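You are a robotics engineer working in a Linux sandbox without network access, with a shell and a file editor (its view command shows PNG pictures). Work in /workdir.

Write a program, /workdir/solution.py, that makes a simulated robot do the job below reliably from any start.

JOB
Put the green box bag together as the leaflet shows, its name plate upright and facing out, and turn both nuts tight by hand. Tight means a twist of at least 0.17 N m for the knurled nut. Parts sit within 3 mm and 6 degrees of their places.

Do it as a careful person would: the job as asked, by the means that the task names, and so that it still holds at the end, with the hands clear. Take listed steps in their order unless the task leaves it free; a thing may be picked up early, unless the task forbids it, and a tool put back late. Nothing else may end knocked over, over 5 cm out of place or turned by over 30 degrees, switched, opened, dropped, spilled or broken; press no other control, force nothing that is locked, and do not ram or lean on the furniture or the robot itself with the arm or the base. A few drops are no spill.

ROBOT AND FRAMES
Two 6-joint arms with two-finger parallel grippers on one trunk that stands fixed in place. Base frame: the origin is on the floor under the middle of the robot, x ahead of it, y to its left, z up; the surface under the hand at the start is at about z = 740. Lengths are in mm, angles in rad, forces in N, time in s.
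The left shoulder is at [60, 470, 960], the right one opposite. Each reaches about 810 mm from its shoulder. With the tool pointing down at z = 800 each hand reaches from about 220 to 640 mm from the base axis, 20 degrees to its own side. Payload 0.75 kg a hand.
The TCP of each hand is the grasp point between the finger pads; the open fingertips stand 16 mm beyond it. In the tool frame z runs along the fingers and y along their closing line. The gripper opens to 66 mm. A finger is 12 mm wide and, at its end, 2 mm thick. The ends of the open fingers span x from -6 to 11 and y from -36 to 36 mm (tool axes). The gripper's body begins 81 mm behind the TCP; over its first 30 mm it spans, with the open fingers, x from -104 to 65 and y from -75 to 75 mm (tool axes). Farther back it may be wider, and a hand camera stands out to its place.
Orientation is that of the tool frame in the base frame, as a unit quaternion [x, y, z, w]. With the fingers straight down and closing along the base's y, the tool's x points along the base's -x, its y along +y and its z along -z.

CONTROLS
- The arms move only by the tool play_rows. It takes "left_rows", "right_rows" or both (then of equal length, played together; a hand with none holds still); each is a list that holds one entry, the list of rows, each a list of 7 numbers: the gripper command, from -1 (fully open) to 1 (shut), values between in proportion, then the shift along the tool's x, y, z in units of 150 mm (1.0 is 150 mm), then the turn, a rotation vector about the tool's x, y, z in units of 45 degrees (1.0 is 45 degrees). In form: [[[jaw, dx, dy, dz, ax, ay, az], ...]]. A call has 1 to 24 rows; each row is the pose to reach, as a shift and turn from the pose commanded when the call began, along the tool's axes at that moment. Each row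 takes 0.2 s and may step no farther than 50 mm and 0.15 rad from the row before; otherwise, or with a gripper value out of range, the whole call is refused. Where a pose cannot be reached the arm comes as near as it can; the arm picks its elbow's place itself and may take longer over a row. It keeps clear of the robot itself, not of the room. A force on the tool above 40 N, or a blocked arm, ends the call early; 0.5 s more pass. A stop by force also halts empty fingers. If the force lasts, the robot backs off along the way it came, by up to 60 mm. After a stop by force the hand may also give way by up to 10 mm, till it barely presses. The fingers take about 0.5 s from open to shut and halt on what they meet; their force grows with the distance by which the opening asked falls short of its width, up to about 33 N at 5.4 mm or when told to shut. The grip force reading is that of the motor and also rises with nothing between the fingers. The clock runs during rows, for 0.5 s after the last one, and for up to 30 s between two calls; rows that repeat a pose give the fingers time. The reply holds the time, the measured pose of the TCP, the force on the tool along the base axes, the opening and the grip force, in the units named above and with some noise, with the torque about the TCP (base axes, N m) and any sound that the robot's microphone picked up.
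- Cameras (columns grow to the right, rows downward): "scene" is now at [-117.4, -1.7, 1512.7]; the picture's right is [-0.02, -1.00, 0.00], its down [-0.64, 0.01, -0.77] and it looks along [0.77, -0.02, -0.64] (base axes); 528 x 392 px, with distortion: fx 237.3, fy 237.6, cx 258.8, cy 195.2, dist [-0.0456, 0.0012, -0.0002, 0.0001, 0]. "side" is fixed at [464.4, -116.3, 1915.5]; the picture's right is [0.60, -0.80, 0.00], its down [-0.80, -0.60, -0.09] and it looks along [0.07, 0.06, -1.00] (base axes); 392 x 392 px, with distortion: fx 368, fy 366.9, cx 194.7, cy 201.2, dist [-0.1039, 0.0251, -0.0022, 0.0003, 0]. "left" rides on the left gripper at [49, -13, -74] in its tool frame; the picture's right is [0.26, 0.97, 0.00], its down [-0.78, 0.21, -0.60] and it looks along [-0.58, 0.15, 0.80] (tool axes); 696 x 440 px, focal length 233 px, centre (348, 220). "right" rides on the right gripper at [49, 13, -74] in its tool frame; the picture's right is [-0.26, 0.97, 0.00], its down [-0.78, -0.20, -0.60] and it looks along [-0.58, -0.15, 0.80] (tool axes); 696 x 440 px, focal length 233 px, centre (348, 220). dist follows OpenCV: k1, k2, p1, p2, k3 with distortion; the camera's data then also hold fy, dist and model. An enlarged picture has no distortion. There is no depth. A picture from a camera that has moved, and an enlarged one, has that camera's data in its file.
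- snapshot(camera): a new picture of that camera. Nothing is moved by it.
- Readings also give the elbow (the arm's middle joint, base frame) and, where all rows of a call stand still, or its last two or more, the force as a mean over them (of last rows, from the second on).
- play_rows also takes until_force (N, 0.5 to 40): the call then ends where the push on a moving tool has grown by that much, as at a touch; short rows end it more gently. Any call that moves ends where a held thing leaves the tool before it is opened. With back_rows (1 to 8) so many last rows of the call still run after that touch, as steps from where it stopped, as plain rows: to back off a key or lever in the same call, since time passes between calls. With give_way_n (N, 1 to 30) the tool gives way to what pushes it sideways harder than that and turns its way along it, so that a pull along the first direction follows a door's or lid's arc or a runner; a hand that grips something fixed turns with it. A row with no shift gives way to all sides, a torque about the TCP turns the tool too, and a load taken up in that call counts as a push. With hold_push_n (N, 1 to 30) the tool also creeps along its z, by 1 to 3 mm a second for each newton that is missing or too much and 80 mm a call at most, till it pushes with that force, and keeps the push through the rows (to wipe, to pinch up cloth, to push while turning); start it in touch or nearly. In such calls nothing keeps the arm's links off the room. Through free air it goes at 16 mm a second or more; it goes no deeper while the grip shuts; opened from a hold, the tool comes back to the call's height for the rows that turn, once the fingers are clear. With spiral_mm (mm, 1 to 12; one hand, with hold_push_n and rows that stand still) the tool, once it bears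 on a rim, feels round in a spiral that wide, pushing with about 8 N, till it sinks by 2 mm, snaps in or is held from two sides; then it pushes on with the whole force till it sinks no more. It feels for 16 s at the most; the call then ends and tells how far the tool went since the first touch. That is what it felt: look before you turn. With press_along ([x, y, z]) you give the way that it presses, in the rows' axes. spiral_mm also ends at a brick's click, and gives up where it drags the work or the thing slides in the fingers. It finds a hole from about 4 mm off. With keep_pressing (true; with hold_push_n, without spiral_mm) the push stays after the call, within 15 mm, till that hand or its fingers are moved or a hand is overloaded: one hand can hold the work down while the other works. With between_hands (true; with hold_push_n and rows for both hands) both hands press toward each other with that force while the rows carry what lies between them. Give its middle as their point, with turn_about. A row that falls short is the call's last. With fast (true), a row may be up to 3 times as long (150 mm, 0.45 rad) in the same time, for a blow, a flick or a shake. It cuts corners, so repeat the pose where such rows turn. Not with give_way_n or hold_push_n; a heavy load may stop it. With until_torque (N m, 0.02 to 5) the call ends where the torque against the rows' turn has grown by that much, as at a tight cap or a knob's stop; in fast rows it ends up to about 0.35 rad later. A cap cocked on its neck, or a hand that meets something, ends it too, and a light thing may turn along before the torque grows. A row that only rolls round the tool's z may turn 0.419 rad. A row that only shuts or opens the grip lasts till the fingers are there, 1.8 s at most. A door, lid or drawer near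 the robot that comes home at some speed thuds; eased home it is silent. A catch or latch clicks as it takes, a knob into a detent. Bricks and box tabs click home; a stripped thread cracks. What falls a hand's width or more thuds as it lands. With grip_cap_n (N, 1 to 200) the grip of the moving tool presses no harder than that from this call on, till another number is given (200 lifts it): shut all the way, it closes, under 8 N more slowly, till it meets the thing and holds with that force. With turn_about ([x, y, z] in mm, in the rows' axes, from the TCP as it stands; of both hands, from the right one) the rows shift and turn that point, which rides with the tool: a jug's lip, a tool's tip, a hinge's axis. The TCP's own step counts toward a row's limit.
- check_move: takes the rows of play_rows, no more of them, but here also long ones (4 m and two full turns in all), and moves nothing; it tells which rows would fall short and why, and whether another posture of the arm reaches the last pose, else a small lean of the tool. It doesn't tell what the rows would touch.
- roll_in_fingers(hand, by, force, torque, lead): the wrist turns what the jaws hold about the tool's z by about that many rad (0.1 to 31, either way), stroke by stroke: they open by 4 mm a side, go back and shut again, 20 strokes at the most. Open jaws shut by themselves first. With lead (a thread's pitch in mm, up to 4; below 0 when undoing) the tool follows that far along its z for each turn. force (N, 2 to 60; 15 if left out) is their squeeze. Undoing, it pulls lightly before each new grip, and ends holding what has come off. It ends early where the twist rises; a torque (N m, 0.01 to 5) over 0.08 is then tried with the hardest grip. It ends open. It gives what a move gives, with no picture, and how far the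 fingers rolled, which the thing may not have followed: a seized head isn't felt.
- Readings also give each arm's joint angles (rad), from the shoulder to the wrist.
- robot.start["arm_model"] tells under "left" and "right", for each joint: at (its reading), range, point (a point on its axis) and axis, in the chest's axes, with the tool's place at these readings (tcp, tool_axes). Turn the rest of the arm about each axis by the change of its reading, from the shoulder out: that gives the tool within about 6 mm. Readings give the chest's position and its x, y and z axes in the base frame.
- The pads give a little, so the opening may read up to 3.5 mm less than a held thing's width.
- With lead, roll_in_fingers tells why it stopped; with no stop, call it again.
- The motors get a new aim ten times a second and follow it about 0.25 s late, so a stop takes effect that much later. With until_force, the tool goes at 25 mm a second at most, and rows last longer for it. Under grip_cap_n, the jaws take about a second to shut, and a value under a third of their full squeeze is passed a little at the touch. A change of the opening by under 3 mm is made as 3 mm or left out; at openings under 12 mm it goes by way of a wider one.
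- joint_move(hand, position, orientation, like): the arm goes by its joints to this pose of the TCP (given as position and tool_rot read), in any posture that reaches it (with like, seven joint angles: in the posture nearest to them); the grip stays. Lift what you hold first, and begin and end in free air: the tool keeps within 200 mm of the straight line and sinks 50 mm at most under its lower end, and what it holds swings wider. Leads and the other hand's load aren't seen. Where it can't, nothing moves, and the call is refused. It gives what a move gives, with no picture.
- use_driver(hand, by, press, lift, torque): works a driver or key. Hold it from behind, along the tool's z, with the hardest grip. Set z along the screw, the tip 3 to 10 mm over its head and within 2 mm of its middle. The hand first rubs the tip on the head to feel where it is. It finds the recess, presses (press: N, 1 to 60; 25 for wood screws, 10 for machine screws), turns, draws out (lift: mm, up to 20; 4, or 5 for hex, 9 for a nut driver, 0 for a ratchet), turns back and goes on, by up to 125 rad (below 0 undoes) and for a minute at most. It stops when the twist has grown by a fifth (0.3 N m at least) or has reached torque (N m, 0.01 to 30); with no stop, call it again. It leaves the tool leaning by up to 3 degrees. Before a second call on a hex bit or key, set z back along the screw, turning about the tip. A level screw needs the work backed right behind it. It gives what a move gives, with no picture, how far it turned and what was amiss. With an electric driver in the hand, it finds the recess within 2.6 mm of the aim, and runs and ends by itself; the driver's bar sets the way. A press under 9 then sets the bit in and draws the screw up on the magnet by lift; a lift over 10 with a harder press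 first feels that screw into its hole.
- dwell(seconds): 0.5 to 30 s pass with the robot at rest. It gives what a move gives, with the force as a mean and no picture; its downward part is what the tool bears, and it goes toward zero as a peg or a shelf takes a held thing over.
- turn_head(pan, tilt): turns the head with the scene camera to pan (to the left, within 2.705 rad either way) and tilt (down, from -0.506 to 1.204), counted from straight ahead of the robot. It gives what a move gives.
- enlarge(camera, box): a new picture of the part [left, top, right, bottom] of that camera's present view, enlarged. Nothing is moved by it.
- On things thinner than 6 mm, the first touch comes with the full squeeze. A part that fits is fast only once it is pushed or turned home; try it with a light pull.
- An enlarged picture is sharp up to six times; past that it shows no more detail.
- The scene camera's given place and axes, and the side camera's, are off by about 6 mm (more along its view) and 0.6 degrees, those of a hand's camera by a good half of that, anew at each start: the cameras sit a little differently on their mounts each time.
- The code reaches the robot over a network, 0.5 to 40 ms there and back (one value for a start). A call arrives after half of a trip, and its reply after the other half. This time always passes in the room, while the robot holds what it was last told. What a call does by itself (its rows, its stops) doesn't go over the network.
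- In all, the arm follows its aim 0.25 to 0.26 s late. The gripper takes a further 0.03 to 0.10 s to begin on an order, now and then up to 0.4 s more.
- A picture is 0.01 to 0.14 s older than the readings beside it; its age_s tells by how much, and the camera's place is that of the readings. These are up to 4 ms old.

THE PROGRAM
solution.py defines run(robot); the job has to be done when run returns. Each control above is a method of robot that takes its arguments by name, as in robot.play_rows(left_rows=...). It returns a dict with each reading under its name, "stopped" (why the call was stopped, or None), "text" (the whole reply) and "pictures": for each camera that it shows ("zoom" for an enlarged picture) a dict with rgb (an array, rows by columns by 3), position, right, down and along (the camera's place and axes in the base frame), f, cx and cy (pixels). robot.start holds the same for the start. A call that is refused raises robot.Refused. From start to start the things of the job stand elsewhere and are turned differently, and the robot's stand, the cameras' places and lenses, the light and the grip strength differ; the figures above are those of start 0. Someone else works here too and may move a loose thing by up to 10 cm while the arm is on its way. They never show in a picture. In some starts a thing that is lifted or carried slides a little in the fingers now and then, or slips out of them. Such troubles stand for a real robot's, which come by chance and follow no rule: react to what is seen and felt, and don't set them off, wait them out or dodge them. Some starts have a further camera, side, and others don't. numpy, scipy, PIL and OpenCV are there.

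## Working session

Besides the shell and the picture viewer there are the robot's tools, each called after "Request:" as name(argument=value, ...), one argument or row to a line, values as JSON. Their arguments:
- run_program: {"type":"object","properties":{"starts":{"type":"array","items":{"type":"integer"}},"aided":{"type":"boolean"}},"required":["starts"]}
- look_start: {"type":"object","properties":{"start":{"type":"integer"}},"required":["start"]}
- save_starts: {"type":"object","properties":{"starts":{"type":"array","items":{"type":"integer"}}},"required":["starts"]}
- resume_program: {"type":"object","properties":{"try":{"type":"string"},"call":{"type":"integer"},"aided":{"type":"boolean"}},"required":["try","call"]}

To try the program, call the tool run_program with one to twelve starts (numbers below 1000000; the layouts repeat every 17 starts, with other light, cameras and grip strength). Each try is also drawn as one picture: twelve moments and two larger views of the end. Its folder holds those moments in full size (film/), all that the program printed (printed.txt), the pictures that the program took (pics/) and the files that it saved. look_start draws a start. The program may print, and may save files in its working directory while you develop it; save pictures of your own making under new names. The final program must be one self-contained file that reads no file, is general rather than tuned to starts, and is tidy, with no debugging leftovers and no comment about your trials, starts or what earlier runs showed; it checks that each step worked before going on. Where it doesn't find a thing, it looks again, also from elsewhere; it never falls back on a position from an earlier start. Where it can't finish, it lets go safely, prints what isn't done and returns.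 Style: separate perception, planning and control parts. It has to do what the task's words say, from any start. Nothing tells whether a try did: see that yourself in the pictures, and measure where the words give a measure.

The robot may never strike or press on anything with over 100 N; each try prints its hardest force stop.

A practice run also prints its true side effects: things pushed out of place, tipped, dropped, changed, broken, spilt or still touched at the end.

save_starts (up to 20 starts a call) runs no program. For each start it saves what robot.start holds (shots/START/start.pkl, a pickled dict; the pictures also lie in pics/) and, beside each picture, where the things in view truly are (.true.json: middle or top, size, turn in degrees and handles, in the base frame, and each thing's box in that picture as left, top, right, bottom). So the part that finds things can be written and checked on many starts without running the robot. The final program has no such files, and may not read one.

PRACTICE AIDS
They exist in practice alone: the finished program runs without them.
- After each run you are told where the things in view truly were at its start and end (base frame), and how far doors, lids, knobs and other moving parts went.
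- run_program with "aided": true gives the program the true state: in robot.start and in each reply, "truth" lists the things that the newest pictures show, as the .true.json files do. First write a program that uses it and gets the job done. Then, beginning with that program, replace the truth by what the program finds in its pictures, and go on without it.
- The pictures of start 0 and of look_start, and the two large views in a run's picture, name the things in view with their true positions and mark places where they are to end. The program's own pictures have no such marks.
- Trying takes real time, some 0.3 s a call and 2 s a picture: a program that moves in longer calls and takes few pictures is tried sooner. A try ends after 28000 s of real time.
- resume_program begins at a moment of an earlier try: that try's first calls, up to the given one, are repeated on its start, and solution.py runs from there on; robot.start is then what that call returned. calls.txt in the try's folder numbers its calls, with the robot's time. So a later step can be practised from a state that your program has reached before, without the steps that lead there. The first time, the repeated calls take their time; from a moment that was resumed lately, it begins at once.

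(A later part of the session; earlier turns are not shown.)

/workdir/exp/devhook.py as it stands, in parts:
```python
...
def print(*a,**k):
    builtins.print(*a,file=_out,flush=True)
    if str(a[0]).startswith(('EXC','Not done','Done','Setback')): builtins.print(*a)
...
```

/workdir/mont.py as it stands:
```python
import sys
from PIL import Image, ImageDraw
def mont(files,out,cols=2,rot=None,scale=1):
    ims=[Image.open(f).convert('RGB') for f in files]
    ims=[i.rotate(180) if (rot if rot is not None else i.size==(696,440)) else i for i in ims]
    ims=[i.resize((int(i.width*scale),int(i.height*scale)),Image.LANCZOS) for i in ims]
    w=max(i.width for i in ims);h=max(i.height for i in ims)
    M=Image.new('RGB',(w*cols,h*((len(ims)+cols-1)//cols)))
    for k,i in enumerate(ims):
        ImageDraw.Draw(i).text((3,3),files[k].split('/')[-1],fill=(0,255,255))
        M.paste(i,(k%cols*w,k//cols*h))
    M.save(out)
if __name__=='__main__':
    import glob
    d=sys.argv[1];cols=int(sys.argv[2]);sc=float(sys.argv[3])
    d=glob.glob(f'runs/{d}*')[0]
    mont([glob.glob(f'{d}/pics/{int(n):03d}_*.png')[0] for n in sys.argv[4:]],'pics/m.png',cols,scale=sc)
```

View /workdir/pics/m.png

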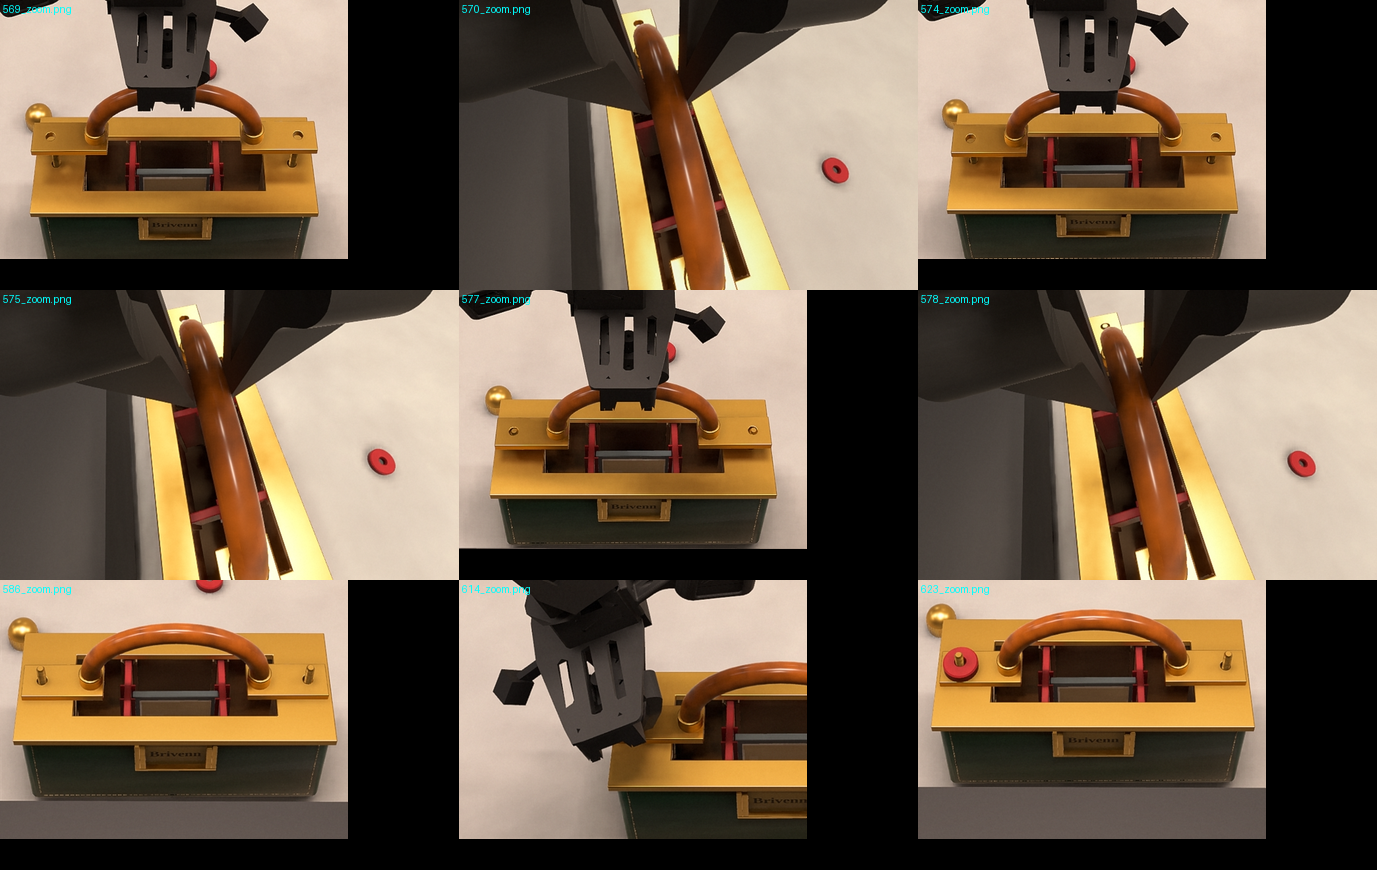

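```bash
cd /workdir && cat src/h_eyes.py
```

```text
# =============================================================================
# Perception: taking pictures and keeping the world up to date
# =============================================================================

# How a thing may have moved unseen: a swing round the closing line of the fingers, and a doubt.
SLIDES = [(0.0, spread(3, 0, 0, 2)), (0.0, spread(18, 0, 0, 10))]
SLIPS = [(0.0, np.array([1.5, 0.3, 1.5, 0.02, 0.04, 0.02]))] + [
    (swing * DEG, np.array([5, 0.5, 5, 0.03, 0.15, 0.03])) for swing in (0, 22, -22, 44, -44, 66, -66, 88, -88)]


class Eyes:
    def __init__(self, link, world, pictures):
        self.link, self.world = link, world
        self.whole = {camera: Picture(camera, pictures[camera]) for camera in ("scene", *HANDS)}
        self.unread = {"plate"}

    def picture(self, camera, points=None, margin=8.0):
        """A new picture, enlarged as far as the points and a margin (mm) round them allow."""
        whole = self.whole[camera]
        eye = self.world.place(whole.camera)
        low, size = np.zeros(2), whole.size
        if points is not None:
            depth = apply(inverse(eye), points)[:, 2]
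            pixels = whole.pixels(eye, points)
            seen = (depth > 20) & whole.holds(pixels, -60)
            if seen.any():
                border = (margin * whole.f / depth[seen])[:, None]
                corners = np.clip([(pixels[seen] - border).min(0), (pixels[seen] + border).max(0)], 0, whole.size)
                size = whole.size * np.clip(((corners[1] - corners[0]) / whole.size).max(), 1 / 6, 1)
                low = np.clip(corners.mean(0) - size / 2, 0, whole.size - size)
        if size[0] > 0.9 * whole.size[0]:
            data = self.link.call("snapshot", camera=camera)["pictures"][camera]
        else:
            data = self.link.call("enlarge", camera=camera, box=np.r_[low, low + size].tolist())["pictures"]["zoom"]
        return Picture(camera, data, self.world.readings())

    def table_pictures(self):
        return [self.picture("scene", np.vstack([box((215, 750), ys, (TABLE,)), box((720,), ys, (TABLE + 90,))]), 0)
                for ys in ((-20, 520), (-520, 20))]

    def outline(self, names):
        return np.vstack([apply(place, shape.cloud) for shape, place in self.world.bodies(names)])

    # --- things whose place is known ------------------------------------------------------------------------

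    def _track(self, picture, name):
        """Measures a thing. If it doesn't fit well where it was, it may have slid: on the table, or in the fingers."""
        world, parent = self.world, self.world.parent[name]
        if parent in HANDS:
            slides, about = SLIPS, world.place(parent) @ pose(PAD)
        else:
            slides, about = () if parent == "bag" else SLIDES, pose(world.place(name)[:3, 3])
        spins = kind_of(name).is_round and abs(world.place(name)[:3, 2] @ about[:3, 2]) > 0.9
        proves_swing = 0.87 if name in NUTS else 0.72  # a nut is nearly a ball
        start = world.snapshot()
        share = world.measure(picture, name)
        best = share or 0.0, world.snapshot()
        for swing, slide in slides:
            if share is None or best[0] > (0.68 if swing else 0.8):
                break
            world.restore(start)
            world.local[name] = pose(PAD, rot_y(swing)) @ pose(-PAD) @ world.local[name]
            world.shake(parent if parent in STOCK else name, slide * [1, 1, 1, 1, 1, not spins], about)
            wider = world.measure(picture, name) or 0.0
            if wider > max(best[0] + 0.08, proves_swing if swing else 0.72 if best[0] >= ENOUGH_EDGES else 0.63):
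                best = wider, world.snapshot()
        world.restore(best[1])
        return best[0] >= ENOUGH_EDGES

    def _read(self, picture, name):
        """Tells which way round a part is from what its face shows, unless that is settled."""
        if name in self.unread:
            flip, settled = READERS[name](picture, self.world, name)
            if flip is not None:
                self.world.flip(name, flip)
            if settled:
                self.unread.remove(name)

    def _read_anew(self, name, pictures):
        if name in READERS:
            self.unread.add(name)
        for picture in pictures[::-1]:
            with self.world.as_in(picture):
                self._read(picture, name)

    def look(self, camera, names, points=None, also=()):
        """Measures the things, and in passing some more, in one picture; returns those that were seen."""
        doubt = max(np.sqrt(np.trace(self.world.doubt(camera + " camera", name)[:3, :3])) for name in names)
        picture = self.picture(camera, self.outline(names) if points is None else points, 6 + 3 * doubt)
        seen = {name for name in names if self._track(picture, name)}
        for name in seen:
            self._read(picture, name)
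        return seen | {name for name in also if (self.world.measure(picture, name) or 0) >= ENOUGH_EDGES}

    def height_in_bag(self, name, picture):
        """How far above its seat a picture shows a part; None if it doesn't show it there."""
        world = self.world
        with world.as_in(picture):
            self._track(picture, "bag")
            saved = world.snapshot()
            for up, tilt in ((1.5, 0.7), (9, 2)):
                world.put(name, SEATS[name], spread(0.7, up, tilt, 0.5), "bag")
                share, height = world.measure(picture, name) or 0.0, world.local[name][2, 3] - SEATS[name][2, 3]
                if share > 0.65 and -3 < height < fit_of(name).entry:
                    self._read_anew(name, [picture])
                    return height
        world.restore(saved)
        return None

    # --- things that stand somewhere on the table -----------------------------------------------------------

    def _confirm(self, camera, name, place):
        """Takes a closer picture of a guess, and keeps it if the edges bear it out."""
        world, saved = self.world, self.world.snapshot()
        world.put(name, place, spread(4, 0.1, 0.1, 0.1 if kind_of(name).is_round else 3))
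        telling = list(world.load_of(name)) if name in STOCK else []
        if self.look(camera, [*telling, name]) & set(telling or [name]):
            return True
        world.restore(saved)
        return False

    def _search(self, camera, pictures):
        """Searches some pictures of the table for all that isn't known and should be standing upright."""
        world = self.world
        for name in THINGS:
            if not world.knows(name) and not world.in_bag(name) and name not in world.upset:
                overview = Overview(pictures, world, world.things())
                any(self._confirm(camera, name, place) for place in guesses(overview, name, world.load_of(name)))

    def _gone(self, pictures, name):
        """The bag is checked by its edges, the mirror (which has no colour of its own) only from close by."""
        if name == "bag":
            return not self.look("scene", [name])
        others = [thing for thing in self.world.things() if thing not in (name, *self.world.load_of(name))]
        return name != "mirror" and Overview(pictures, self.world, others).score(self.world.bodies([name])) < 0.22

    def review_table(self):
        """Looks over the table with the scene camera, and searches for what has moved or is missing."""
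        world, pictures = self.world, self.table_pictures()
        gone = [name for name in world.things() if world.parent[name] in (None, *STOCK) and self._gone(pictures, name)]
        for name in {world.parent[name] or name for name in gone}:
            world.forget(name)
        self._search("scene", pictures)

    def look_about(self, hand):
        """Measures all that a hand's camera shows, which also teaches the arm's errors, and searches for the rest."""
        picture = self.picture(hand)
        for name in [hand, *self.world.things()]:
            if name not in STOCK:
                self.world.measure(picture, name)
        self._search(hand, [picture])
        return picture

    # --- things that may lie anyhow -------------------------------------------------------------------------

    def _pose_search(self, name, pictures):
        views = []
        for picture in pictures:
            with self.world.as_in(picture):
                views.append(Evidence(picture, self.world))
        return PoseSearch(name, views, apply(self.world.last_place[name], kind_of(name).shape.middle))

    def likely_spots(self, name, pictures):
        """Where the middle of a lost part may be, the likeliest first."""
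        search = self._pose_search(name, pictures)
        places = search.best(3, by_middle=True)
        scores = search.score(places, 1.2)
        return search.middles(places[scores > max(0.4 * scores.max(), 0.05)])

    def _fit_guess(self, name, pictures):
        """Fits a part to some pictures; returns the mean share of its edges that are there, and what else speaks
        for the fit: that it explains many edges, and that it cuts into nothing."""
        world, shares, extent, signs = self.world, [], 1.0, 0.0
        for picture in pictures[::-1]:
            with world.as_in(picture):
                share = world.measure(picture, name)
                if share is not None:
                    shares, extent = shares + [share], extent + share * world.edges(picture, name).extent
                signs += 0.15 * hole_shows(picture, world, name) if name in NUTS else 0.0
        others = self.outline([thing for thing in world.things() if thing != name] or [name])
        overlap = -kind_of(name).shape.distance(apply(inverse(world.place(name)), others), -2.0) - 2
        return np.mean(shares or [0.0]), signs + 0.15 * np.log(extent) - 0.05 * overlap

    def identify(self, name, pictures, least):
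        """Makes out how a lost part lies from some close pictures; keeps the best fit if it is at least so good."""
        world, search = self.world, self._pose_search(name, pictures)
        start = world.snapshot()
        best = -np.inf, 0.0, start
        for place, doubt, favour in search.guesses():
            world.restore(start)
            world.put(name, place, np.full(6, 1e-3))
            world.shake(name, doubt, pose(search.middles(place)))
            fit, signs = self._fit_guess(name, pictures)
            merit = fit + signs + favour + 0.2 * search.score(world.place(name)) / len(pictures) + 0.02 * place[2, 2]
            best = max(best, (merit, fit, world.snapshot()), key=lambda one: one[0])
        world.restore(best[2] if best[1] >= least else start)
        if world.knows(name):
            world.upset.discard(name)
            self._choose_flip(name, pictures)
            self._bed(name)
        return world.knows(name)

    def _bed(self, name):
        """A part that is found nearly flat on the table lies right on it."""
        place, shape = self.world.place(name), kind_of(name).shape
        faces = np.vstack([place[:3, :3].T, -place[:3, :3].T])
        top = faces[faces[:, 2].argmax()]
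        flat = on_table(shape, nudged(place, np.r_[0, 0, 0, np.cross(top, UP)]))
        if top[2] > np.cos(3.5 * DEG) and abs(apply(flat, shape.middle)[2] - apply(place, shape.middle)[2]) < 3:
            self.world.know(name, flat, spread(50, 0.3, 0.5, 50))

    def _choose_flip(self, name, pictures):
        """A flat part likely lies the way round that is nearest to how it was; its face may tell better."""
        world, kind = self.world, kind_of(name)
        if kind.is_flat:
            changes = inverse(world.last_place[name]) @ world.place(name) @ kind.flips
            likeness = np.trace(changes[:, :3, :3], axis1=1, axis2=2) + 2 * changes[:, 2, 2]
            world.flip(name, kind.flips[np.argmax(likeness - norm(changes[:, :3, 3]) / 60)])
        self._read_anew(name, pictures)
```

```bash
cd /workdir && python3 mont.py 041_start201 4 0.5 663 683 686 687 691 692 696 697 704 711 718 725 733 740 747 759 && python3 -c "
from PIL import Image;print(Image.open('pics/m.png').size)"; awk '$2>1190 && $2<1440' runs/041_start201/calls.txt | awk '{printf "%s %s %s; ", $1,$2,substr($4,1,4)}'
```

```text
(1392, 880)
648 1191.0 play; 649 1193.5 play; 650 1196.0 play; 651 1198.0 play; 652 1198.0 enla; 653 1200.1 play; 654 1206.6 play; 655 1211.2 play; 656 1212.3 play; 657 1214.2 play; 658 1216.1 play; 659 1216.2 enla; 660 1218.3 play; 661 1223.6 play; 662 1228.1 play; 663 1230.3 play; 664 1232.2 play; 665 1234.2 play; 666 1234.3 enla; 667 1236.8 play; 668 1242.1 play; 669 1246.6 play; 670 1248.0 play; 671 1250.0 play; 672 1251.9 play; 673 1251.9 enla; 674 1254.2 play; 675 1262.0 play; 676 1266.5 play; 677 1267.8 play; 678 1269.8 play; 679 1272.0 play; 680 1272.0 enla; 681 1274.1 play; 682 1279.8 play; 683 1284.4 play; 684 1285.7 play; 685 1287.7 play; 686 1289.6 play; 687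 1289.6 enla; 688 1291.8 play; 689 1297.6 play; 690 1301.6 play; 691 1302.3 play; 692 1303.7 play; 693 1305.6 play; 694 1306.9 play; 695 1312.3 play; 696 1316.3 play; 697 1317.1 join; 698 1317.1 enla; 699 1317.2 enla; 700 1317.2 enla; 701 1321.1 play; 702 1326.5 play; 703 1330.7 play; 704 1330.7 enla; 705 1331.9 play; 706 1337.4 play; 707 1341.7 play; 708 1342.5 join; 709 1343.6 play; 710 1343.6 enla; 711 1343.6 enla; 712 1343.6 enla; 713 1349.1 play; 714 1354.5 play; 715 1356.2 play; 716 1356.2 enla; 717 1358.1 play; 718 1360.6 play; 719 1363.1 play; 720 1365.6 play; 721 1368.2 play; 722 1370.7 play; 723 1370.7 enla; 724 1372.7 play; 725 1374.4 play; 726 1376.5 play; 727 1376.6 enla; 728 1383.1 play; 729 1384.2 play; 730 1384.2 enla; 731 1386.8 play; 732 1389.3 play; 733 1390.9 play; 734 1393.5 play; 735 1395.6 play; 736 1396.9 play; 737 1396.9 enla; 738 1402.5 play; 739 1406.1 play; 740 1406.9 join; 741 1406.9 enla; 742 1406.9 enla; 743 1406.9 enla; 744 1409.0 play; 745 1414.4 play; 746 1417.4 play; 747 1417.4 enla; 748 1418.9 play; 749 1421.4 play; 750 1423.9 play; 751 1426.4 play; 752 1429.0 play; 753 1429.0 enla; 754 1431.0 play; 755 1432.7 play; 756 1434.8 play; 757 1434.8 enla; 
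```

View /workdir/pics/m.png

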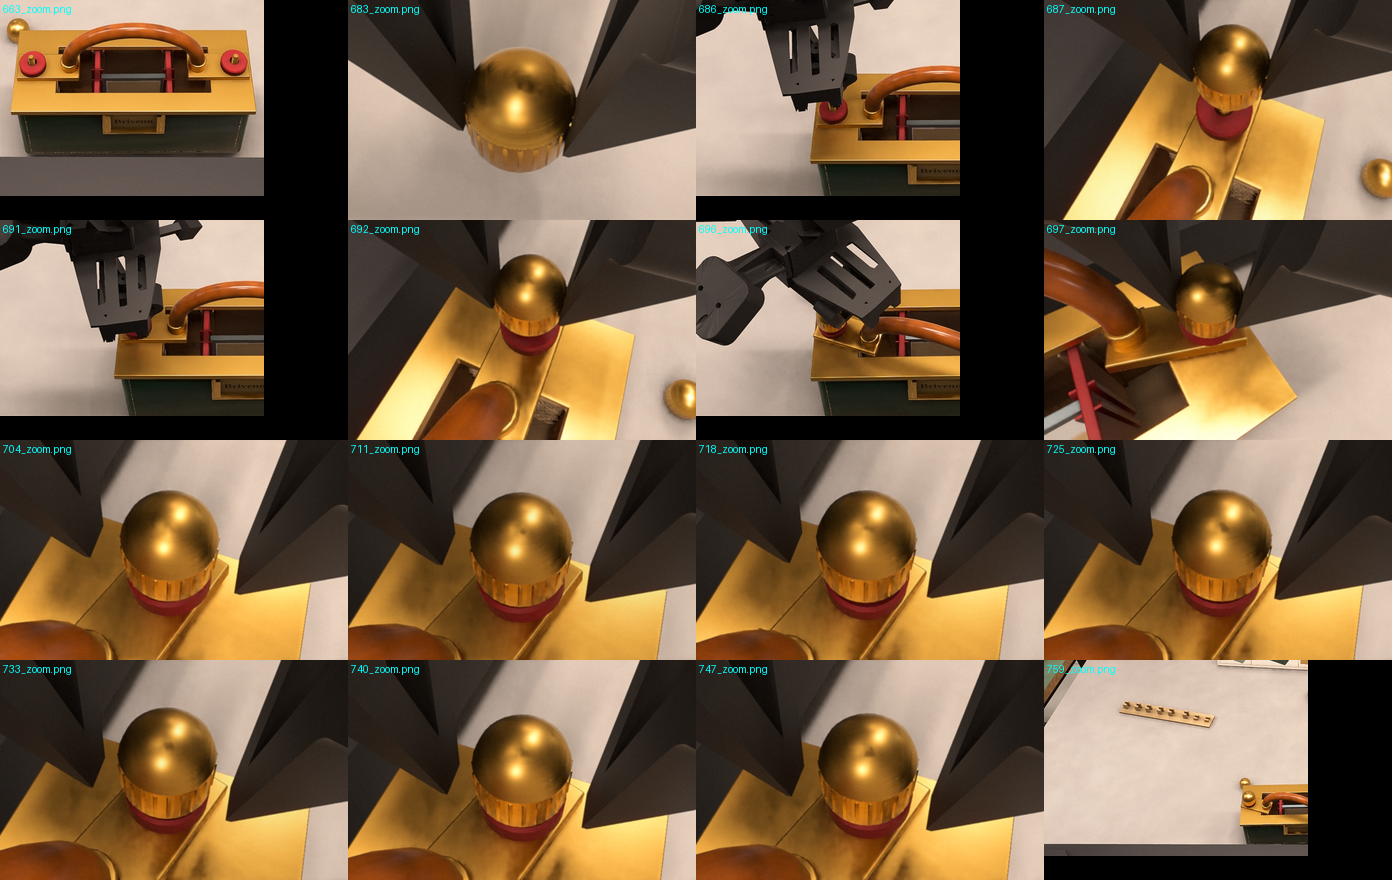

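```bash
cd /workdir && awk '$2>1108 && $2<1200' runs/041_start201/calls.txt | awk '{printf "%s %s %s; ", $1,$2,substr($4,1,4)}'; python3 mont.py 041_start201 2 1.0 691 692 696 697; for n in 687 692 697 704; do cat runs/041_start201/pics/${n}_zoom.json | tr -d '\n ' ; echo; done; grep -n "def roll" -A32 src/k_control.py
```

```text
603 1108.3 play; 604 1109.9 play; 605 1110.6 join; 606 1110.6 enla; 607 1110.8 enla; 608 1110.8 enla; 609 1110.8 enla; 610 1113.2 play; 611 1118.6 play; 612 1120.1 play; 613 1120.1 enla; 614 1121.5 play; 615 1124.0 play; 616 1126.5 play; 617 1129.0 play; 618 1131.6 play; 619 1134.2 play; 620 1136.7 play; 621 1136.7 enla; 622 1138.7 play; 623 1140.4 play; 624 1142.5 play; 625 1142.6 enla; 626 1153.8 play; 627 1156.5 play; 628 1156.5 enla; 629 1156.6 enla; 630 1159.2 play; 631 1161.7 play; 632 1164.2 play; 633 1164.3 enla; 634 1164.4 enla; 635 1166.3 play; 636 1172.1 play; 637 1176.6 play; 638 1176.6 enla; 639 1176.8 enla; 640 1178.0 play; 641 1179.1 play; 642 1180.2 play; 643 1182.2 play; 644 1184.4 play; 645 1184.4 enla; 646 1185.7 play; 647 1188.5 play; 648 1191.0 play; 649 1193.5 play; 650 1196.0 play; 651 1198.0 play; 652 1198.0 enla; {"position":[276.7,51.5,990.1],"right":[-0.9139,-0.4056,0.0146],"down":[-0.3226,0.7478,0.5803],"along":[-0.2463,0.5256,-0.8143],"f":597.3,"cx":327.8,"cy":386.2,"age_s":0.026}
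{"position":[273.4,50.7,974.1],"right":[-0.912,-0.4101,0.0097],"down":[-0.3277,0.7426,0.5842],"along":[-0.2468,0.5296,-0.8116],"f":566.8,"cx":338.3,"cy":366.8,"age_s":0.038}
{"position":[298.0,73.8,966.9],"right":[-0.4471,-0.8942,0.023],"down":[-0.7115,0.371,0.5967],"along":[-0.5421,0.2504,-0.8021],"f":525.7,"cx":371.5,"cy":351.7,"age_s":0.039}
{"position":[272.4,49.3,972.3],"right":[-0.9205,-0.3904,0.0174],"down":[-0.308,0.7524,0.5822],"along":[-0.2404,0.5305,-0.8128],"f":799.3,"cx":370.1,"cy":340.2,"age_s":0.044}
146:    def rolled_to(self, angle):
147-        """The roll that brings the wrist to an angle from the middle of its range."""
148-        return angle + SIDE[self.hand] * self.command[5]
149-
150:    def roll(self, angle, sink=0.0, step=0.14, **options):
151-        """Turns the tool about its own axis, sinking a little on the way; tells whether it got all the way round."""
152-        change = np.linalg.solve(jacobian(self.hand, self._aim()), [0, 0, -sink, 0, 0, 0])
153-        change[5] -= SIDE[self.hand] * angle
154-        count = int(abs(angle) / step) + 1
155-        commands = self.command + np.outer(np.arange(1, count + 1) / count, change)
156-        slack = (self.world.joints[self.hand] - self.command) * [1, 1, 1, 1, 1, 0]
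157-        try:
158-            for part in np.array_split(commands, int(abs(angle) / 2.9) + 1):
159-                self._play(part, **options)
160-        except Setback:
161-            self._play([self.command - slack])
162-            return False
163-        return True
164-
165-    def unwind(self):
166-        """Takes the twist off the wrist."""
167-        self._play([np.r_[self.command[:5], self.world.joints[self.hand][5]]] * 2)
168-
169-    def travel(self, goal):
170-        self.follow(Surroundings(self.world, self.hand).route(goal, max(self.gap, self.opening)))
171-
172-    def get_clear(self):
173-        path = Surroundings(self.world, self.hand).way_out(self.gap)
174-        if len(path) > 1:
175-            self.follow(path, 10.0)
176-
177-    def jump(self, q):
178-        """Goes by its joints through free air; this also tells the robot the command outright."""
179-        tool = forward(self.hand, q)
180-        self.link.call("joint_move", hand=self.hand, position=tool[:3, 3].tolist(),
181-                       orientation=Rotation.from_matrix(tool[:3, :3]).as_quat().tolist(),
182-                       like=np.insert(q, 2, 0).tolist())
```

View /workdir/pics/m.png

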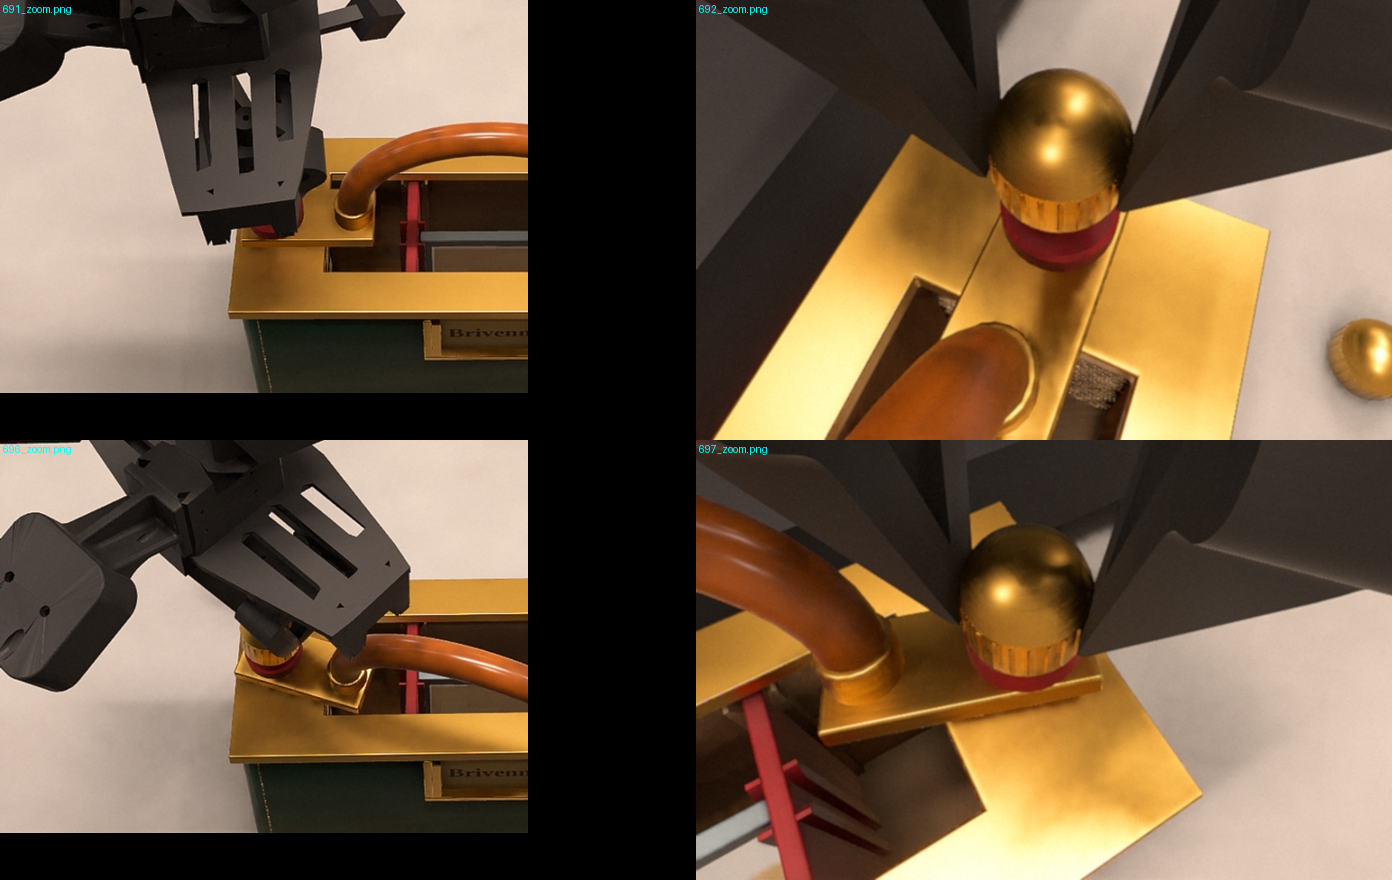

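```bash
cd /workdir && ls runs/041_start209/pics | grep png | sort -n | awk -F_ '$1<215 && $1>40' | tr '\n' ' '; echo; awk '$2>60 && $2<200' runs/041_start209/calls.txt | awk '{printf "%s %s %s; ", $1,$2,substr($4,1,4)}'; python3 - <<'E'
from mont import mont
import glob
f=sorted(glob.glob('runs/041_start209/film/*'))
mont([f[2],f[3],f[4],f[11]],'pics/m.png',2,rot=False,scale=1.3)
E
```

```text
042_zoom.png 043_zoom.png 044_zoom.png 050_zoom.png 057_zoom.png 153_zoom.png 154_zoom.png 155_zoom.png 159_zoom.png 166_zoom.png 170_zoom.png 172_zoom.png 175_zoom.png 182_zoom.png 187_zoom.png 188_zoom.png 189_zoom.png 194_zoom.png 201_zoom.png 207_zoom.png 211_zoom.png 212_zoom.png 
38 63.2 play; 39 64.8 play; 40 64.8 enla; 41 66.6 play; 42 69.2 play; 43 71.7 play; 44 74.3 play; 45 74.3 enla; 46 77.8 play; 47 79.6 play; 48 82.5 play; 49 83.7 play; 50 84.8 play; 51 86.0 play; 52 89.0 play; 53 91.6 play; 54 94.1 play; 55 96.7 play; 56 99.2 play; 57 101.0 play; 58 102.2 play; 59 103.3 play; 60 104.5 play; 61 105.9 play; 62 108.5 play; 63 111.0 play; 64 114.0 play; 65 115.1 play; 66 116.2 play; 67 117.4 play; 68 118.8 play; 69 121.4 play; 70 124.0 play; 71 126.6 play; 72 127.7 play; 73 128.9 play; 74 130.0 play; 75 131.3 play; 76 133.8 play; 77 136.4 play; 78 138.9 play; 79 141.5 play; 80 142.7 play; 81 143.8 play; 82 145.0 play; 83 146.4 play; 84 149.0 play; 85 151.5 play; 86 154.2 play; 87 155.4 play; 88 156.5 play; 89 157.7 play; 90 159.1 play; 91 161.7 play; 92 164.2 play; 93 166.7 play; 94 169.5 play; 95 170.6 play; 96 171.8 play; 97 172.9 play; 98 174.4 play; 99 176.9 play; 100 179.5 play; 101 182.0 play; 102 184.7 play; 103 185.8 play; 104 186.9 play; 105 188.1 play; 106 189.5 play; 107 192.1 play; 108 194.6 play; 109 197.4 play; 110 198.6 play; 111 199.7 play; 
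```

View /workdir/pics/m.png

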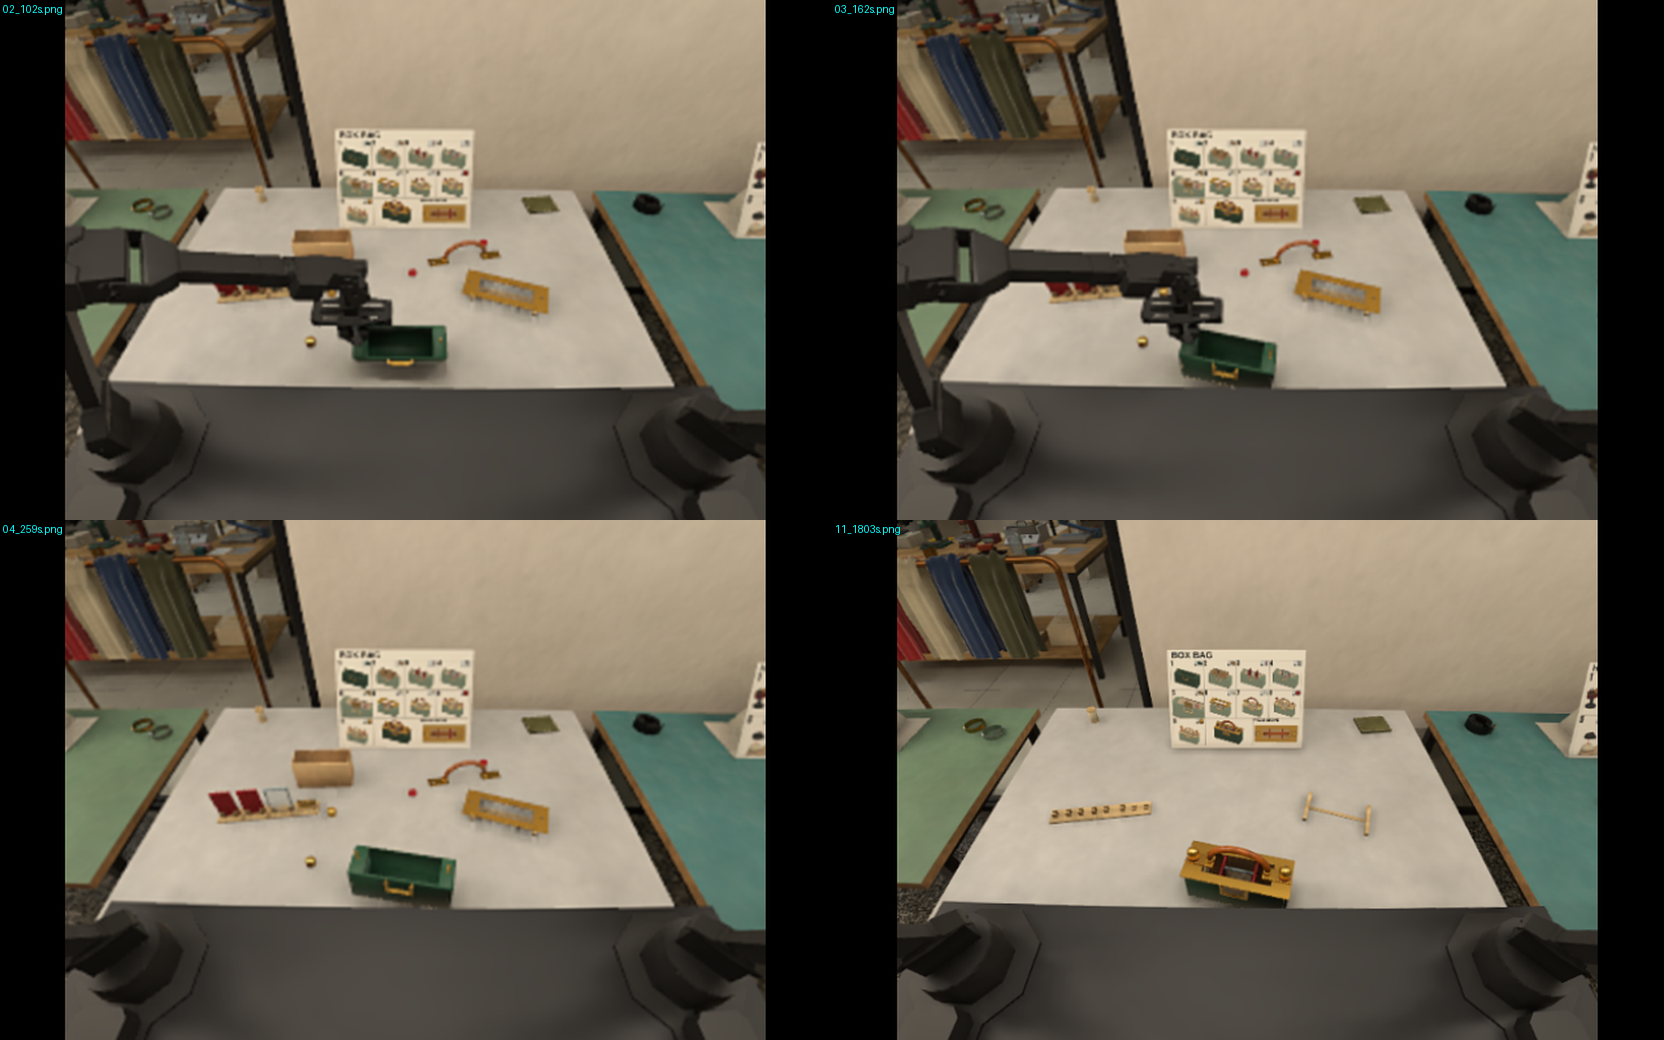

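```bash
cd /workdir && cat src/k_control.py
```

```text
# =============================================================================
# Control: the arms
# =============================================================================

class Link:
    """Calls the robot, and hands each reply's readings to the world."""

    def __init__(self, robot, world):
        self.robot, self.world, self.last = robot, world, robot.start
        self._read(robot.start)

    def _read(self, reply):
        self.last = reply
        for hand in HANDS:
            q = np.delete(reply[hand + "_joint angles"], 2)
            slope = jacobian(hand, q)[:3]
            miss = reply[hand + "_position"] - forward(hand, q)[:3, 3]
            q = q + slope.T @ np.linalg.solve(slope @ slope.T + 150 ** 2 * np.eye(3), miss)
            self.world.read(hand, q, reply[hand + "_finger_gap"])

    def call(self, control, **arguments):
        try:
            reply = getattr(self.robot, control)(**arguments)
        except self.robot.Refused as refusal:
            raise Setback(f"{control} was refused: {refusal}") from refusal
        if "left_joint angles" in reply:
            self._read(reply)
        return reply


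class Arm:
    """The joints stop short of their command by their friction. That is made up for, and a pose is met best when
    every joint comes in from the same side each time."""

    FRICTION = np.array([2.3, 14, 4.5, 2.7, 2, 3.4]) / 1000
    RUN_UP = np.array([16, 20, 12, 22, 14, 22]) / 1000
    EASE_IN = (0.3, 0.55, 0.75, 0.88, 0.96, 1.0)

    def __init__(self, link, world, hand):
        self.link, self.world, self.hand = link, world, hand
        self.command, self.opening = world.joints[hand], WIDEST
        self.sag, self.side = np.array([0, 18, 7, 0, 2, 0]) / 1000, np.ones(6)

    @property
    def tool(self):
        return self.world.place(self.hand)

    @property
    def gap(self):
        return self.world.gap[self.hand]

    @property
    def push(self):
        """The force with which the tool bears down."""
        return self.link.last[self.hand + "_ft_force"][2]

    @property
    def twist(self):
        """The torque with which the wrist, pointing down, turns clockwise."""
        return self.link.last[self.hand + "_moment"][2]

    def _rows(self, commands):
        start = inverse(forward(self.hand, self.command))
        steps = [step_between(np.eye(4), start @ forward(self.hand, q)) for q in commands]
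        jaw = 1 - 2 * self.opening / WIDEST
        return {self.hand + "_rows": [[[jaw, *(s[:3] / 150).tolist(), *(s[3:] / (45 * DEG)).tolist()] for s in steps]]}

    def _play(self, commands, **options):
        for first in range(0, len(commands), 24):
            part = commands[first:first + 24]
            reply = self.link.call("play_rows", **self._rows(part), **options)
            self.command = part[-1]
            if reply["stopped"] or np.abs(self.world.joints[self.hand] - self.command).max() > 0.15:
                self.command = self.world.joints[self.hand]
                raise Setback(f"the {self.hand} arm was stopped: {reply['stopped']}")

    def _aim(self):
        """The joint angles that the present command is meant to give."""
        return self.command + self.sag - self.FRICTION * self.side

    def _commands(self, joints):
        """Commands that bring the joints to these angles one after another, in spite of sag and friction."""
        commands, before = [], self._aim()
        for q in joints:
            turning = (q - before) * self.side < -0.002
            self.side = np.where(turning, -self.side, self.side)
            before = np.where((q - before) * self.side > 0, q, before)
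            commands.append(q - self.sag + self.FRICTION * self.side)
        return commands

    def _learn(self, rate):
        self.sag = self.sag + rate * (self.world.joints[self.hand] - self._aim())

    def _paced(self, path, pace):
        """Rows along a path of joint angles, starting and ending gently."""
        fine = np.vstack([np.linspace(a, b, int(np.abs(b - a).max() / 0.04) + 2) for a, b in zip(path, path[1:])])
        tools = [forward(self.hand, q) for q in fine]
        steps = np.array([step_between(a, b) for a, b in zip(tools, tools[1:])])
        time = np.r_[0, np.cumsum(np.maximum(norm(steps[:, :3]), 290 * norm(steps[:, 3:])) / pace + 1e-9)]
        count = int(np.ceil(time[-1])) + 2
        rates = np.minimum(np.minimum(np.arange(1, count + 1), np.arange(count, 0, -1)), 3)
        rates = rates if 3 * time[-1] <= 1.05 * rates.sum() else np.insert(rates, count // 2, 3)
        at = np.cumsum(rates) / rates.sum() * time[-1]
        return list(np.array([np.interp(at, time, joint) for joint in fine.T]).T)

    def follow(self, path, pace=30.0, free=True):
        self._play(self._commands(self._paced(path, pace)))
        if free:
            self._learn(0.6)

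    def line(self, *goals, pace=8.0):
        """Goes straight to one pose after another."""
        start = self.world.tool_at(self.hand, self._aim())
        tools = [start]
        for a, b in zip((start, *goals), goals):
            step = step_between(a, b)
            count = int(max(norm(step[:3]), 200 * norm(step[3:])) / 15) + 1
            tools += [nudged(a, step * (k + 1) / count) for k in range(count)]
        self.follow([self.world.joints_for(self.hand, tool) for tool in tools], pace, free=False)

    def sink(self, goal):
        """Goes straight to a pose, and makes up for it where the joints stop a little short without a touch."""
        along = unit(step_between(self.tool, goal)[:3])
        self.line(goal, pace=5)
        for _ in range(2):
            if 1.2 < step_between(self.tool, goal)[:3] @ along < 6 and self.push < 4.5:
                self._learn(0.8)
                self.line(goal, pace=5)

    def move_by(self, way, pace):
        self.line(pose(way) @ self.world.tool_at(self.hand, self._aim()), pace=pace)

    def rise(self, by, pace=8.0):
        self.move_by(by * UP, pace)

    def press(self, force, level):
        """Sinks in small steps until the tool is down at a level and pushes with a force; tells whether it does."""
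        for _ in range(25):
            if self.push > force * (1 if self.tool[2, 3] < level + 2.5 else 2.5):
                return True
            self.rise(-1.5, 1.5)
        return False

    def rolled_to(self, angle):
        """The roll that brings the wrist to an angle from the middle of its range."""
        return angle + SIDE[self.hand] * self.command[5]

    def roll(self, angle, sink=0.0, step=0.14, **options):
        """Turns the tool about its own axis, sinking a little on the way; tells whether it got all the way round."""
        change = np.linalg.solve(jacobian(self.hand, self._aim()), [0, 0, -sink, 0, 0, 0])
        change[5] -= SIDE[self.hand] * angle
        count = int(abs(angle) / step) + 1
        commands = self.command + np.outer(np.arange(1, count + 1) / count, change)
        slack = (self.world.joints[self.hand] - self.command) * [1, 1, 1, 1, 1, 0]
        try:
            for part in np.array_split(commands, int(abs(angle) / 2.9) + 1):
                self._play(part, **options)
        except Setback:
            self._play([self.command - slack])
            return False
        return True

    def unwind(self):
        """Takes the twist off the wrist."""
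        self._play([np.r_[self.command[:5], self.world.joints[self.hand][5]]] * 2)

    def travel(self, goal):
        self.follow(Surroundings(self.world, self.hand).route(goal, max(self.gap, self.opening)))

    def get_clear(self):
        path = Surroundings(self.world, self.hand).way_out(self.gap)
        if len(path) > 1:
            self.follow(path, 10.0)

    def jump(self, q):
        """Goes by its joints through free air; this also tells the robot the command outright."""
        tool = forward(self.hand, q)
        self.link.call("joint_move", hand=self.hand, position=tool[:3, 3].tolist(),
                       orientation=Rotation.from_matrix(tool[:3, :3]).as_quat().tolist(),
                       like=np.insert(q, 2, 0).tolist())
        self.command = q

    def miss(self, goal, points, along):
        """How far points that ride on the tool are from where they should be: across a direction, and along it."""
        off = apply(self.tool, points) - apply(goal, points)
        return norm(off - np.outer(off @ along, along)).max(), np.abs(off @ along).max()

    def settle(self, goal, points, along, tolerance, tries=10):
        """Comes in along a direction, again and again, until the points (tool frame) are where the goal has them."""
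        q = self.world.joints_for(self.hand, goal)
        back = self.world.joints_for(self.hand, pose(-12 * along) @ goal)
        side = np.where(q - back < -0.003, -1.0, 1.0)
        run_up = back - side * self.RUN_UP
        for k in range(tries):
            self._play(self._commands(self._paced([self._aim(), back], 20) + [run_up]
                                      + [run_up + (q - run_up) * share for share in self.EASE_IN]))
            across, short = self.miss(goal, points, along)
            self._learn(0.85 if across > 2 or short > 3 else 0.4)
            if max(across / tolerance, short / 1.2) < 1 + 0.1 * k:
                return True
        return False

    def pause(self):
        self._play([self.command] * 3)

    def let_fingers_settle(self):
        for _ in range(5):
            before = self.gap
            self.pause()
            if abs(self.gap - before) < 0.5:
                return

    def open_to(self, opening):
        self.opening = min(opening, WIDEST)
        self.pause()

    def shut(self, force):
        self.opening = 0.0
        self._play([self.command] * 5, grip_cap_n=force)
```

```bash
cd /workdir && cat > solution.py <<'E'
import numpy as np
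def show(tag,r):
    t={}
    for x in r.get('truth',[]):
        if any(k in x['name'] for k in ('handle','washer','nut','box bag','rim')) and 'rest' not in x['name']:
            t.setdefault(x['name'][-6:],[]).append([round(v,1) for v in x.get('middle',[])]+[x.get('turn')])
    print(tag,t)
def rd(tag,r): print(tag,r['left_position'],r['left_ft_force'],r['left_moment'],r['left_finger_gap'],r['stopped'] if 'stopped' in r else '',[l for l in r.get('text','').split('\n') if 'ound' in l or 'hear' in l])
def run(robot):
    print(robot.start.get('truth',[None])[:1])
    rd('start',robot.start)
    box=[215,255,345,352]
    show('s',robot.enlarge(camera='scene',box=box))
    for k in range(14):
        r=robot.play_rows(left_rows=[[[1,0,0,0.0212*(i+1)/150,0,0,0.1333*(i+1)/(np.pi/4)] for i in range(3)]],until_torque=0.08)
        rd(k,r);show(k,robot.enlarge(camera='scene',box=box))
E
grep -n "bag" src/c_parts.py src/j_plans.py src/i_planning.py | head -60
```

```text
src/c_parts.py:32:def bag_shape():
src/c_parts.py:42:# Too little light gets this deep into the bag to show any edges.
src/c_parts.py:182:    "bag": Kind(bag_shape(), [Pinch((s * STUD_X, 0, 92), X, 30) for s in BOTH], tumbles=(ON_FACE, ON_FACE.T)),
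src/c_parts.py:209:# Where each part sits in the bag, in the leaflet's order.
src/c_parts.py:217:THINGS = ("bag", *STOCK, *SEATS)
src/c_parts.py:225:    last: the way that it slides by itself, because the fingers don't fit into the bag beside it.
src/c_parts.py:228:    def __init__(self, entry, top, hosts=("bag",), snug=(0, 0), bias=0.0, last=0.0):
src/j_plans.py:11:WORK_PLACE = pose((264, 12, TABLE), rot_z(-90 * DEG))  # where both arms reach the bag well
```

Request:
resume_program(
  try="041_start201",
  call=635,
  aided=true,
)

```text
start 201: the program ran to its end; ended at 1183 s after 29 calls; force stops 0; side effects: bag nut is still touched; picture: runs/042_start201/film.png
truly, at the start (base frame, mm): bag lining middle [671.0, 134.0, 788.0], turned -54.0 degrees; divider middle [620.0, 475.0, 791.0], turned -101.0 degrees; divider middle [607.0, 408.0, 791.0], turned -101.0 degrees; mirror panel middle [593.0, 337.0, 790.0], turned -101.0 degrees; name plate middle [580.0, 271.0, 762.0], turned -101.0 degrees; bag rim middle [665.0, -121.0, 757.0], turned -71.0 degrees; bag handle middle [493.0, -237.0, 776.0], turned 59.0 degrees; leather washer middle [427.0, -32.0, 744.0], turned 15.0 degrees; leather washer middle [327.0, -136.0, 744.0], turned -129.0 degrees; knurled nut middle [365.0, 130.0, 751.0], turned 74.0 degrees; knurled nut middle [434.0, 414.0, 751.0], turned -30.0 degrees; box bag middle [516.0, 50.0, 807.0], turned -90.0 degrees
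truly, at the end (base frame, mm): bag lining middle [256.0, 0.0, 797.0], turned -89.0 degrees; divider middle [255.0, 35.0, 798.0], turned 1.0 degrees; divider middle [257.0, -33.0, 798.0], turned 1.0 degrees; mirror panel middle [256.0, 1.0, 797.0], turned -89.0 degrees; name plate middle [218.0, 0.0, 826.0], turned -89.0 degrees; bag rim middle [256.0, 0.0, 848.0], turned 91.0 degrees; bag handle middle [221.0, 5.0, 888.0], turned 73.0 degrees; leather washer middle [254.0, 95.0, 864.0], turned -13.0 degrees; leather washer middle [246.0, -58.0, 757.0], turned 94.0 degrees; knurled nut middle [365.0, 130.0, 751.0], turned 74.0 degrees; knurled nut middle [255.0, 95.0, 881.0], turned -159.0 degrees; box bag middle [252.0, 0.0, 807.0], turned -89.0 degrees
3.4, 94.9, 894.6] [0.6, 2.0, 6.8] [-0.07, -0.02, 0.02] 23.5 None []
1 {'ag rim': [[None]], 'handle': [[None]], 'washer': [[None], [None]], 'ed nut': [[None], [None]], 'ox bag': [[None]]}
2 [253.8, 94.4, 894.5] [0.6, 0.8, 7.9] [0.06, -0.02, 0.01] 23.5 None []
2 {'ag rim': [[None]], 'handle': [[None]], 'washer': [[None], [None]], 'ed nut': [[None], [None]], 'ox bag': [[None]]}
3 [253.9, 94.1, 894.7] [1.0, -0.4, 4.4] [-0.04, -0.02, 0.01] 23.5 None []
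3 {'ag rim': [[None]], 'handle': [[None]], 'washer': [[None], [None]], 'ed nut': [[None], [None]], 'ox bag': [[None]]}
4 [253.6, 93.8, 894.6] [1.1, -1.7, 4.0] [-0.04, 0.0, 0.02] 23.5 None []
4 {'ag rim': [[None]], 'handle': [[None]], 'washer': [[None], [None]], 'ed nut': [[None], [None]], 'ox bag': [[None]]}
5 [253.7, 93.3, 894.3] [0.5, 0.0, 4.8] [-0.07, 0.01, 0.01] 23.5 None []
5 {'ag rim': [[None]], 'handle': [[None]], 'washer': [[None], [None]], 'ed nut': [[None], [None]], 'ox bag': [[None]]}
6 [253.3, 93.0, 894.2] [1.2, -0.1, 3.8] [-0.1, -0.01, -0.03] 23.5 None []
6 {'ag rim': [[None]], 'handle': [[None]], 'washer': [[None], [None]], 'ed nut': [[None], [None]], 'ox bag': [[None]]}
7 [252.7, 92.9, 893.9] [1.3, -0.8, 7.7] [0.02, 0.12, 0.05] 23.5 None []
7 {'ag rim': [[None]], 'handle': [[None]], 'washer': [[None], [None]], 'ed nut': [[None], [None]], 'ox bag': [[None]]}
8 [252.3, 92.9, 893.8] [-0.6, -0.5, 10.1] [0.01, 0.04, 0.02] 23.5 None []
8 {'ag rim': [[None]], 'handle': [[None]], 'washer': [[None], [None]], 'ed nut': [[None], [None]], 'ox bag': [[None]]}
9 [251.8, 93.2, 893.9] [-1.1, 1.1, 12.5] [-0.03, 0.09, 0.03] 23.5 None []
9 {'ag rim': [[None]], 'handle': [[None]], 'washer': [[None], [None]], 'ed nut': [[None], [None]], 'ox bag': [[None]]}
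10 [251.5, 93.6, 893.7] [-0.9, 2.2, 6.0] [-0.13, -0.1, 0.02] 23.5 None []
10 {'ag rim': [[None]], 'handle': [[None]], 'washer': [[None], [None]], 'ed nut': [[None], [None]], 'ox bag': [[None]]}
11 [251.6, 93.8, 893.4] [-1.6, 3.8, 8.1] [-0.01, -0.09, 0.05] 23.5 None []
11 {'ag rim': [[None]], 'handle': [[None]], 'washer': [[None], [None]], 'ed nut': [[None], [None]], 'ox bag': [[None]]}
12 [251.7, 94.1, 893.2] [-1.6, 3.8, 10.8] [0.09, 0.09, 0.06] 23.1 None []
12 {'ag rim': [[None]], 'handle': [[None]], 'washer': [[None], [None]], 'ed nut': [[None], [None]], 'ox bag': [[None]]}
13 [252.0, 94.5, 893.2] [-1.4, 4.1, 10.8] [0.02, 0.14, 0.02] 23.1 None []
13 {'ag rim': [[None]], 'handle': [[None]], 'washer': [[None], [None]], 'ed nut': [[None], [None]], 'ox bag': [[None]]}
```

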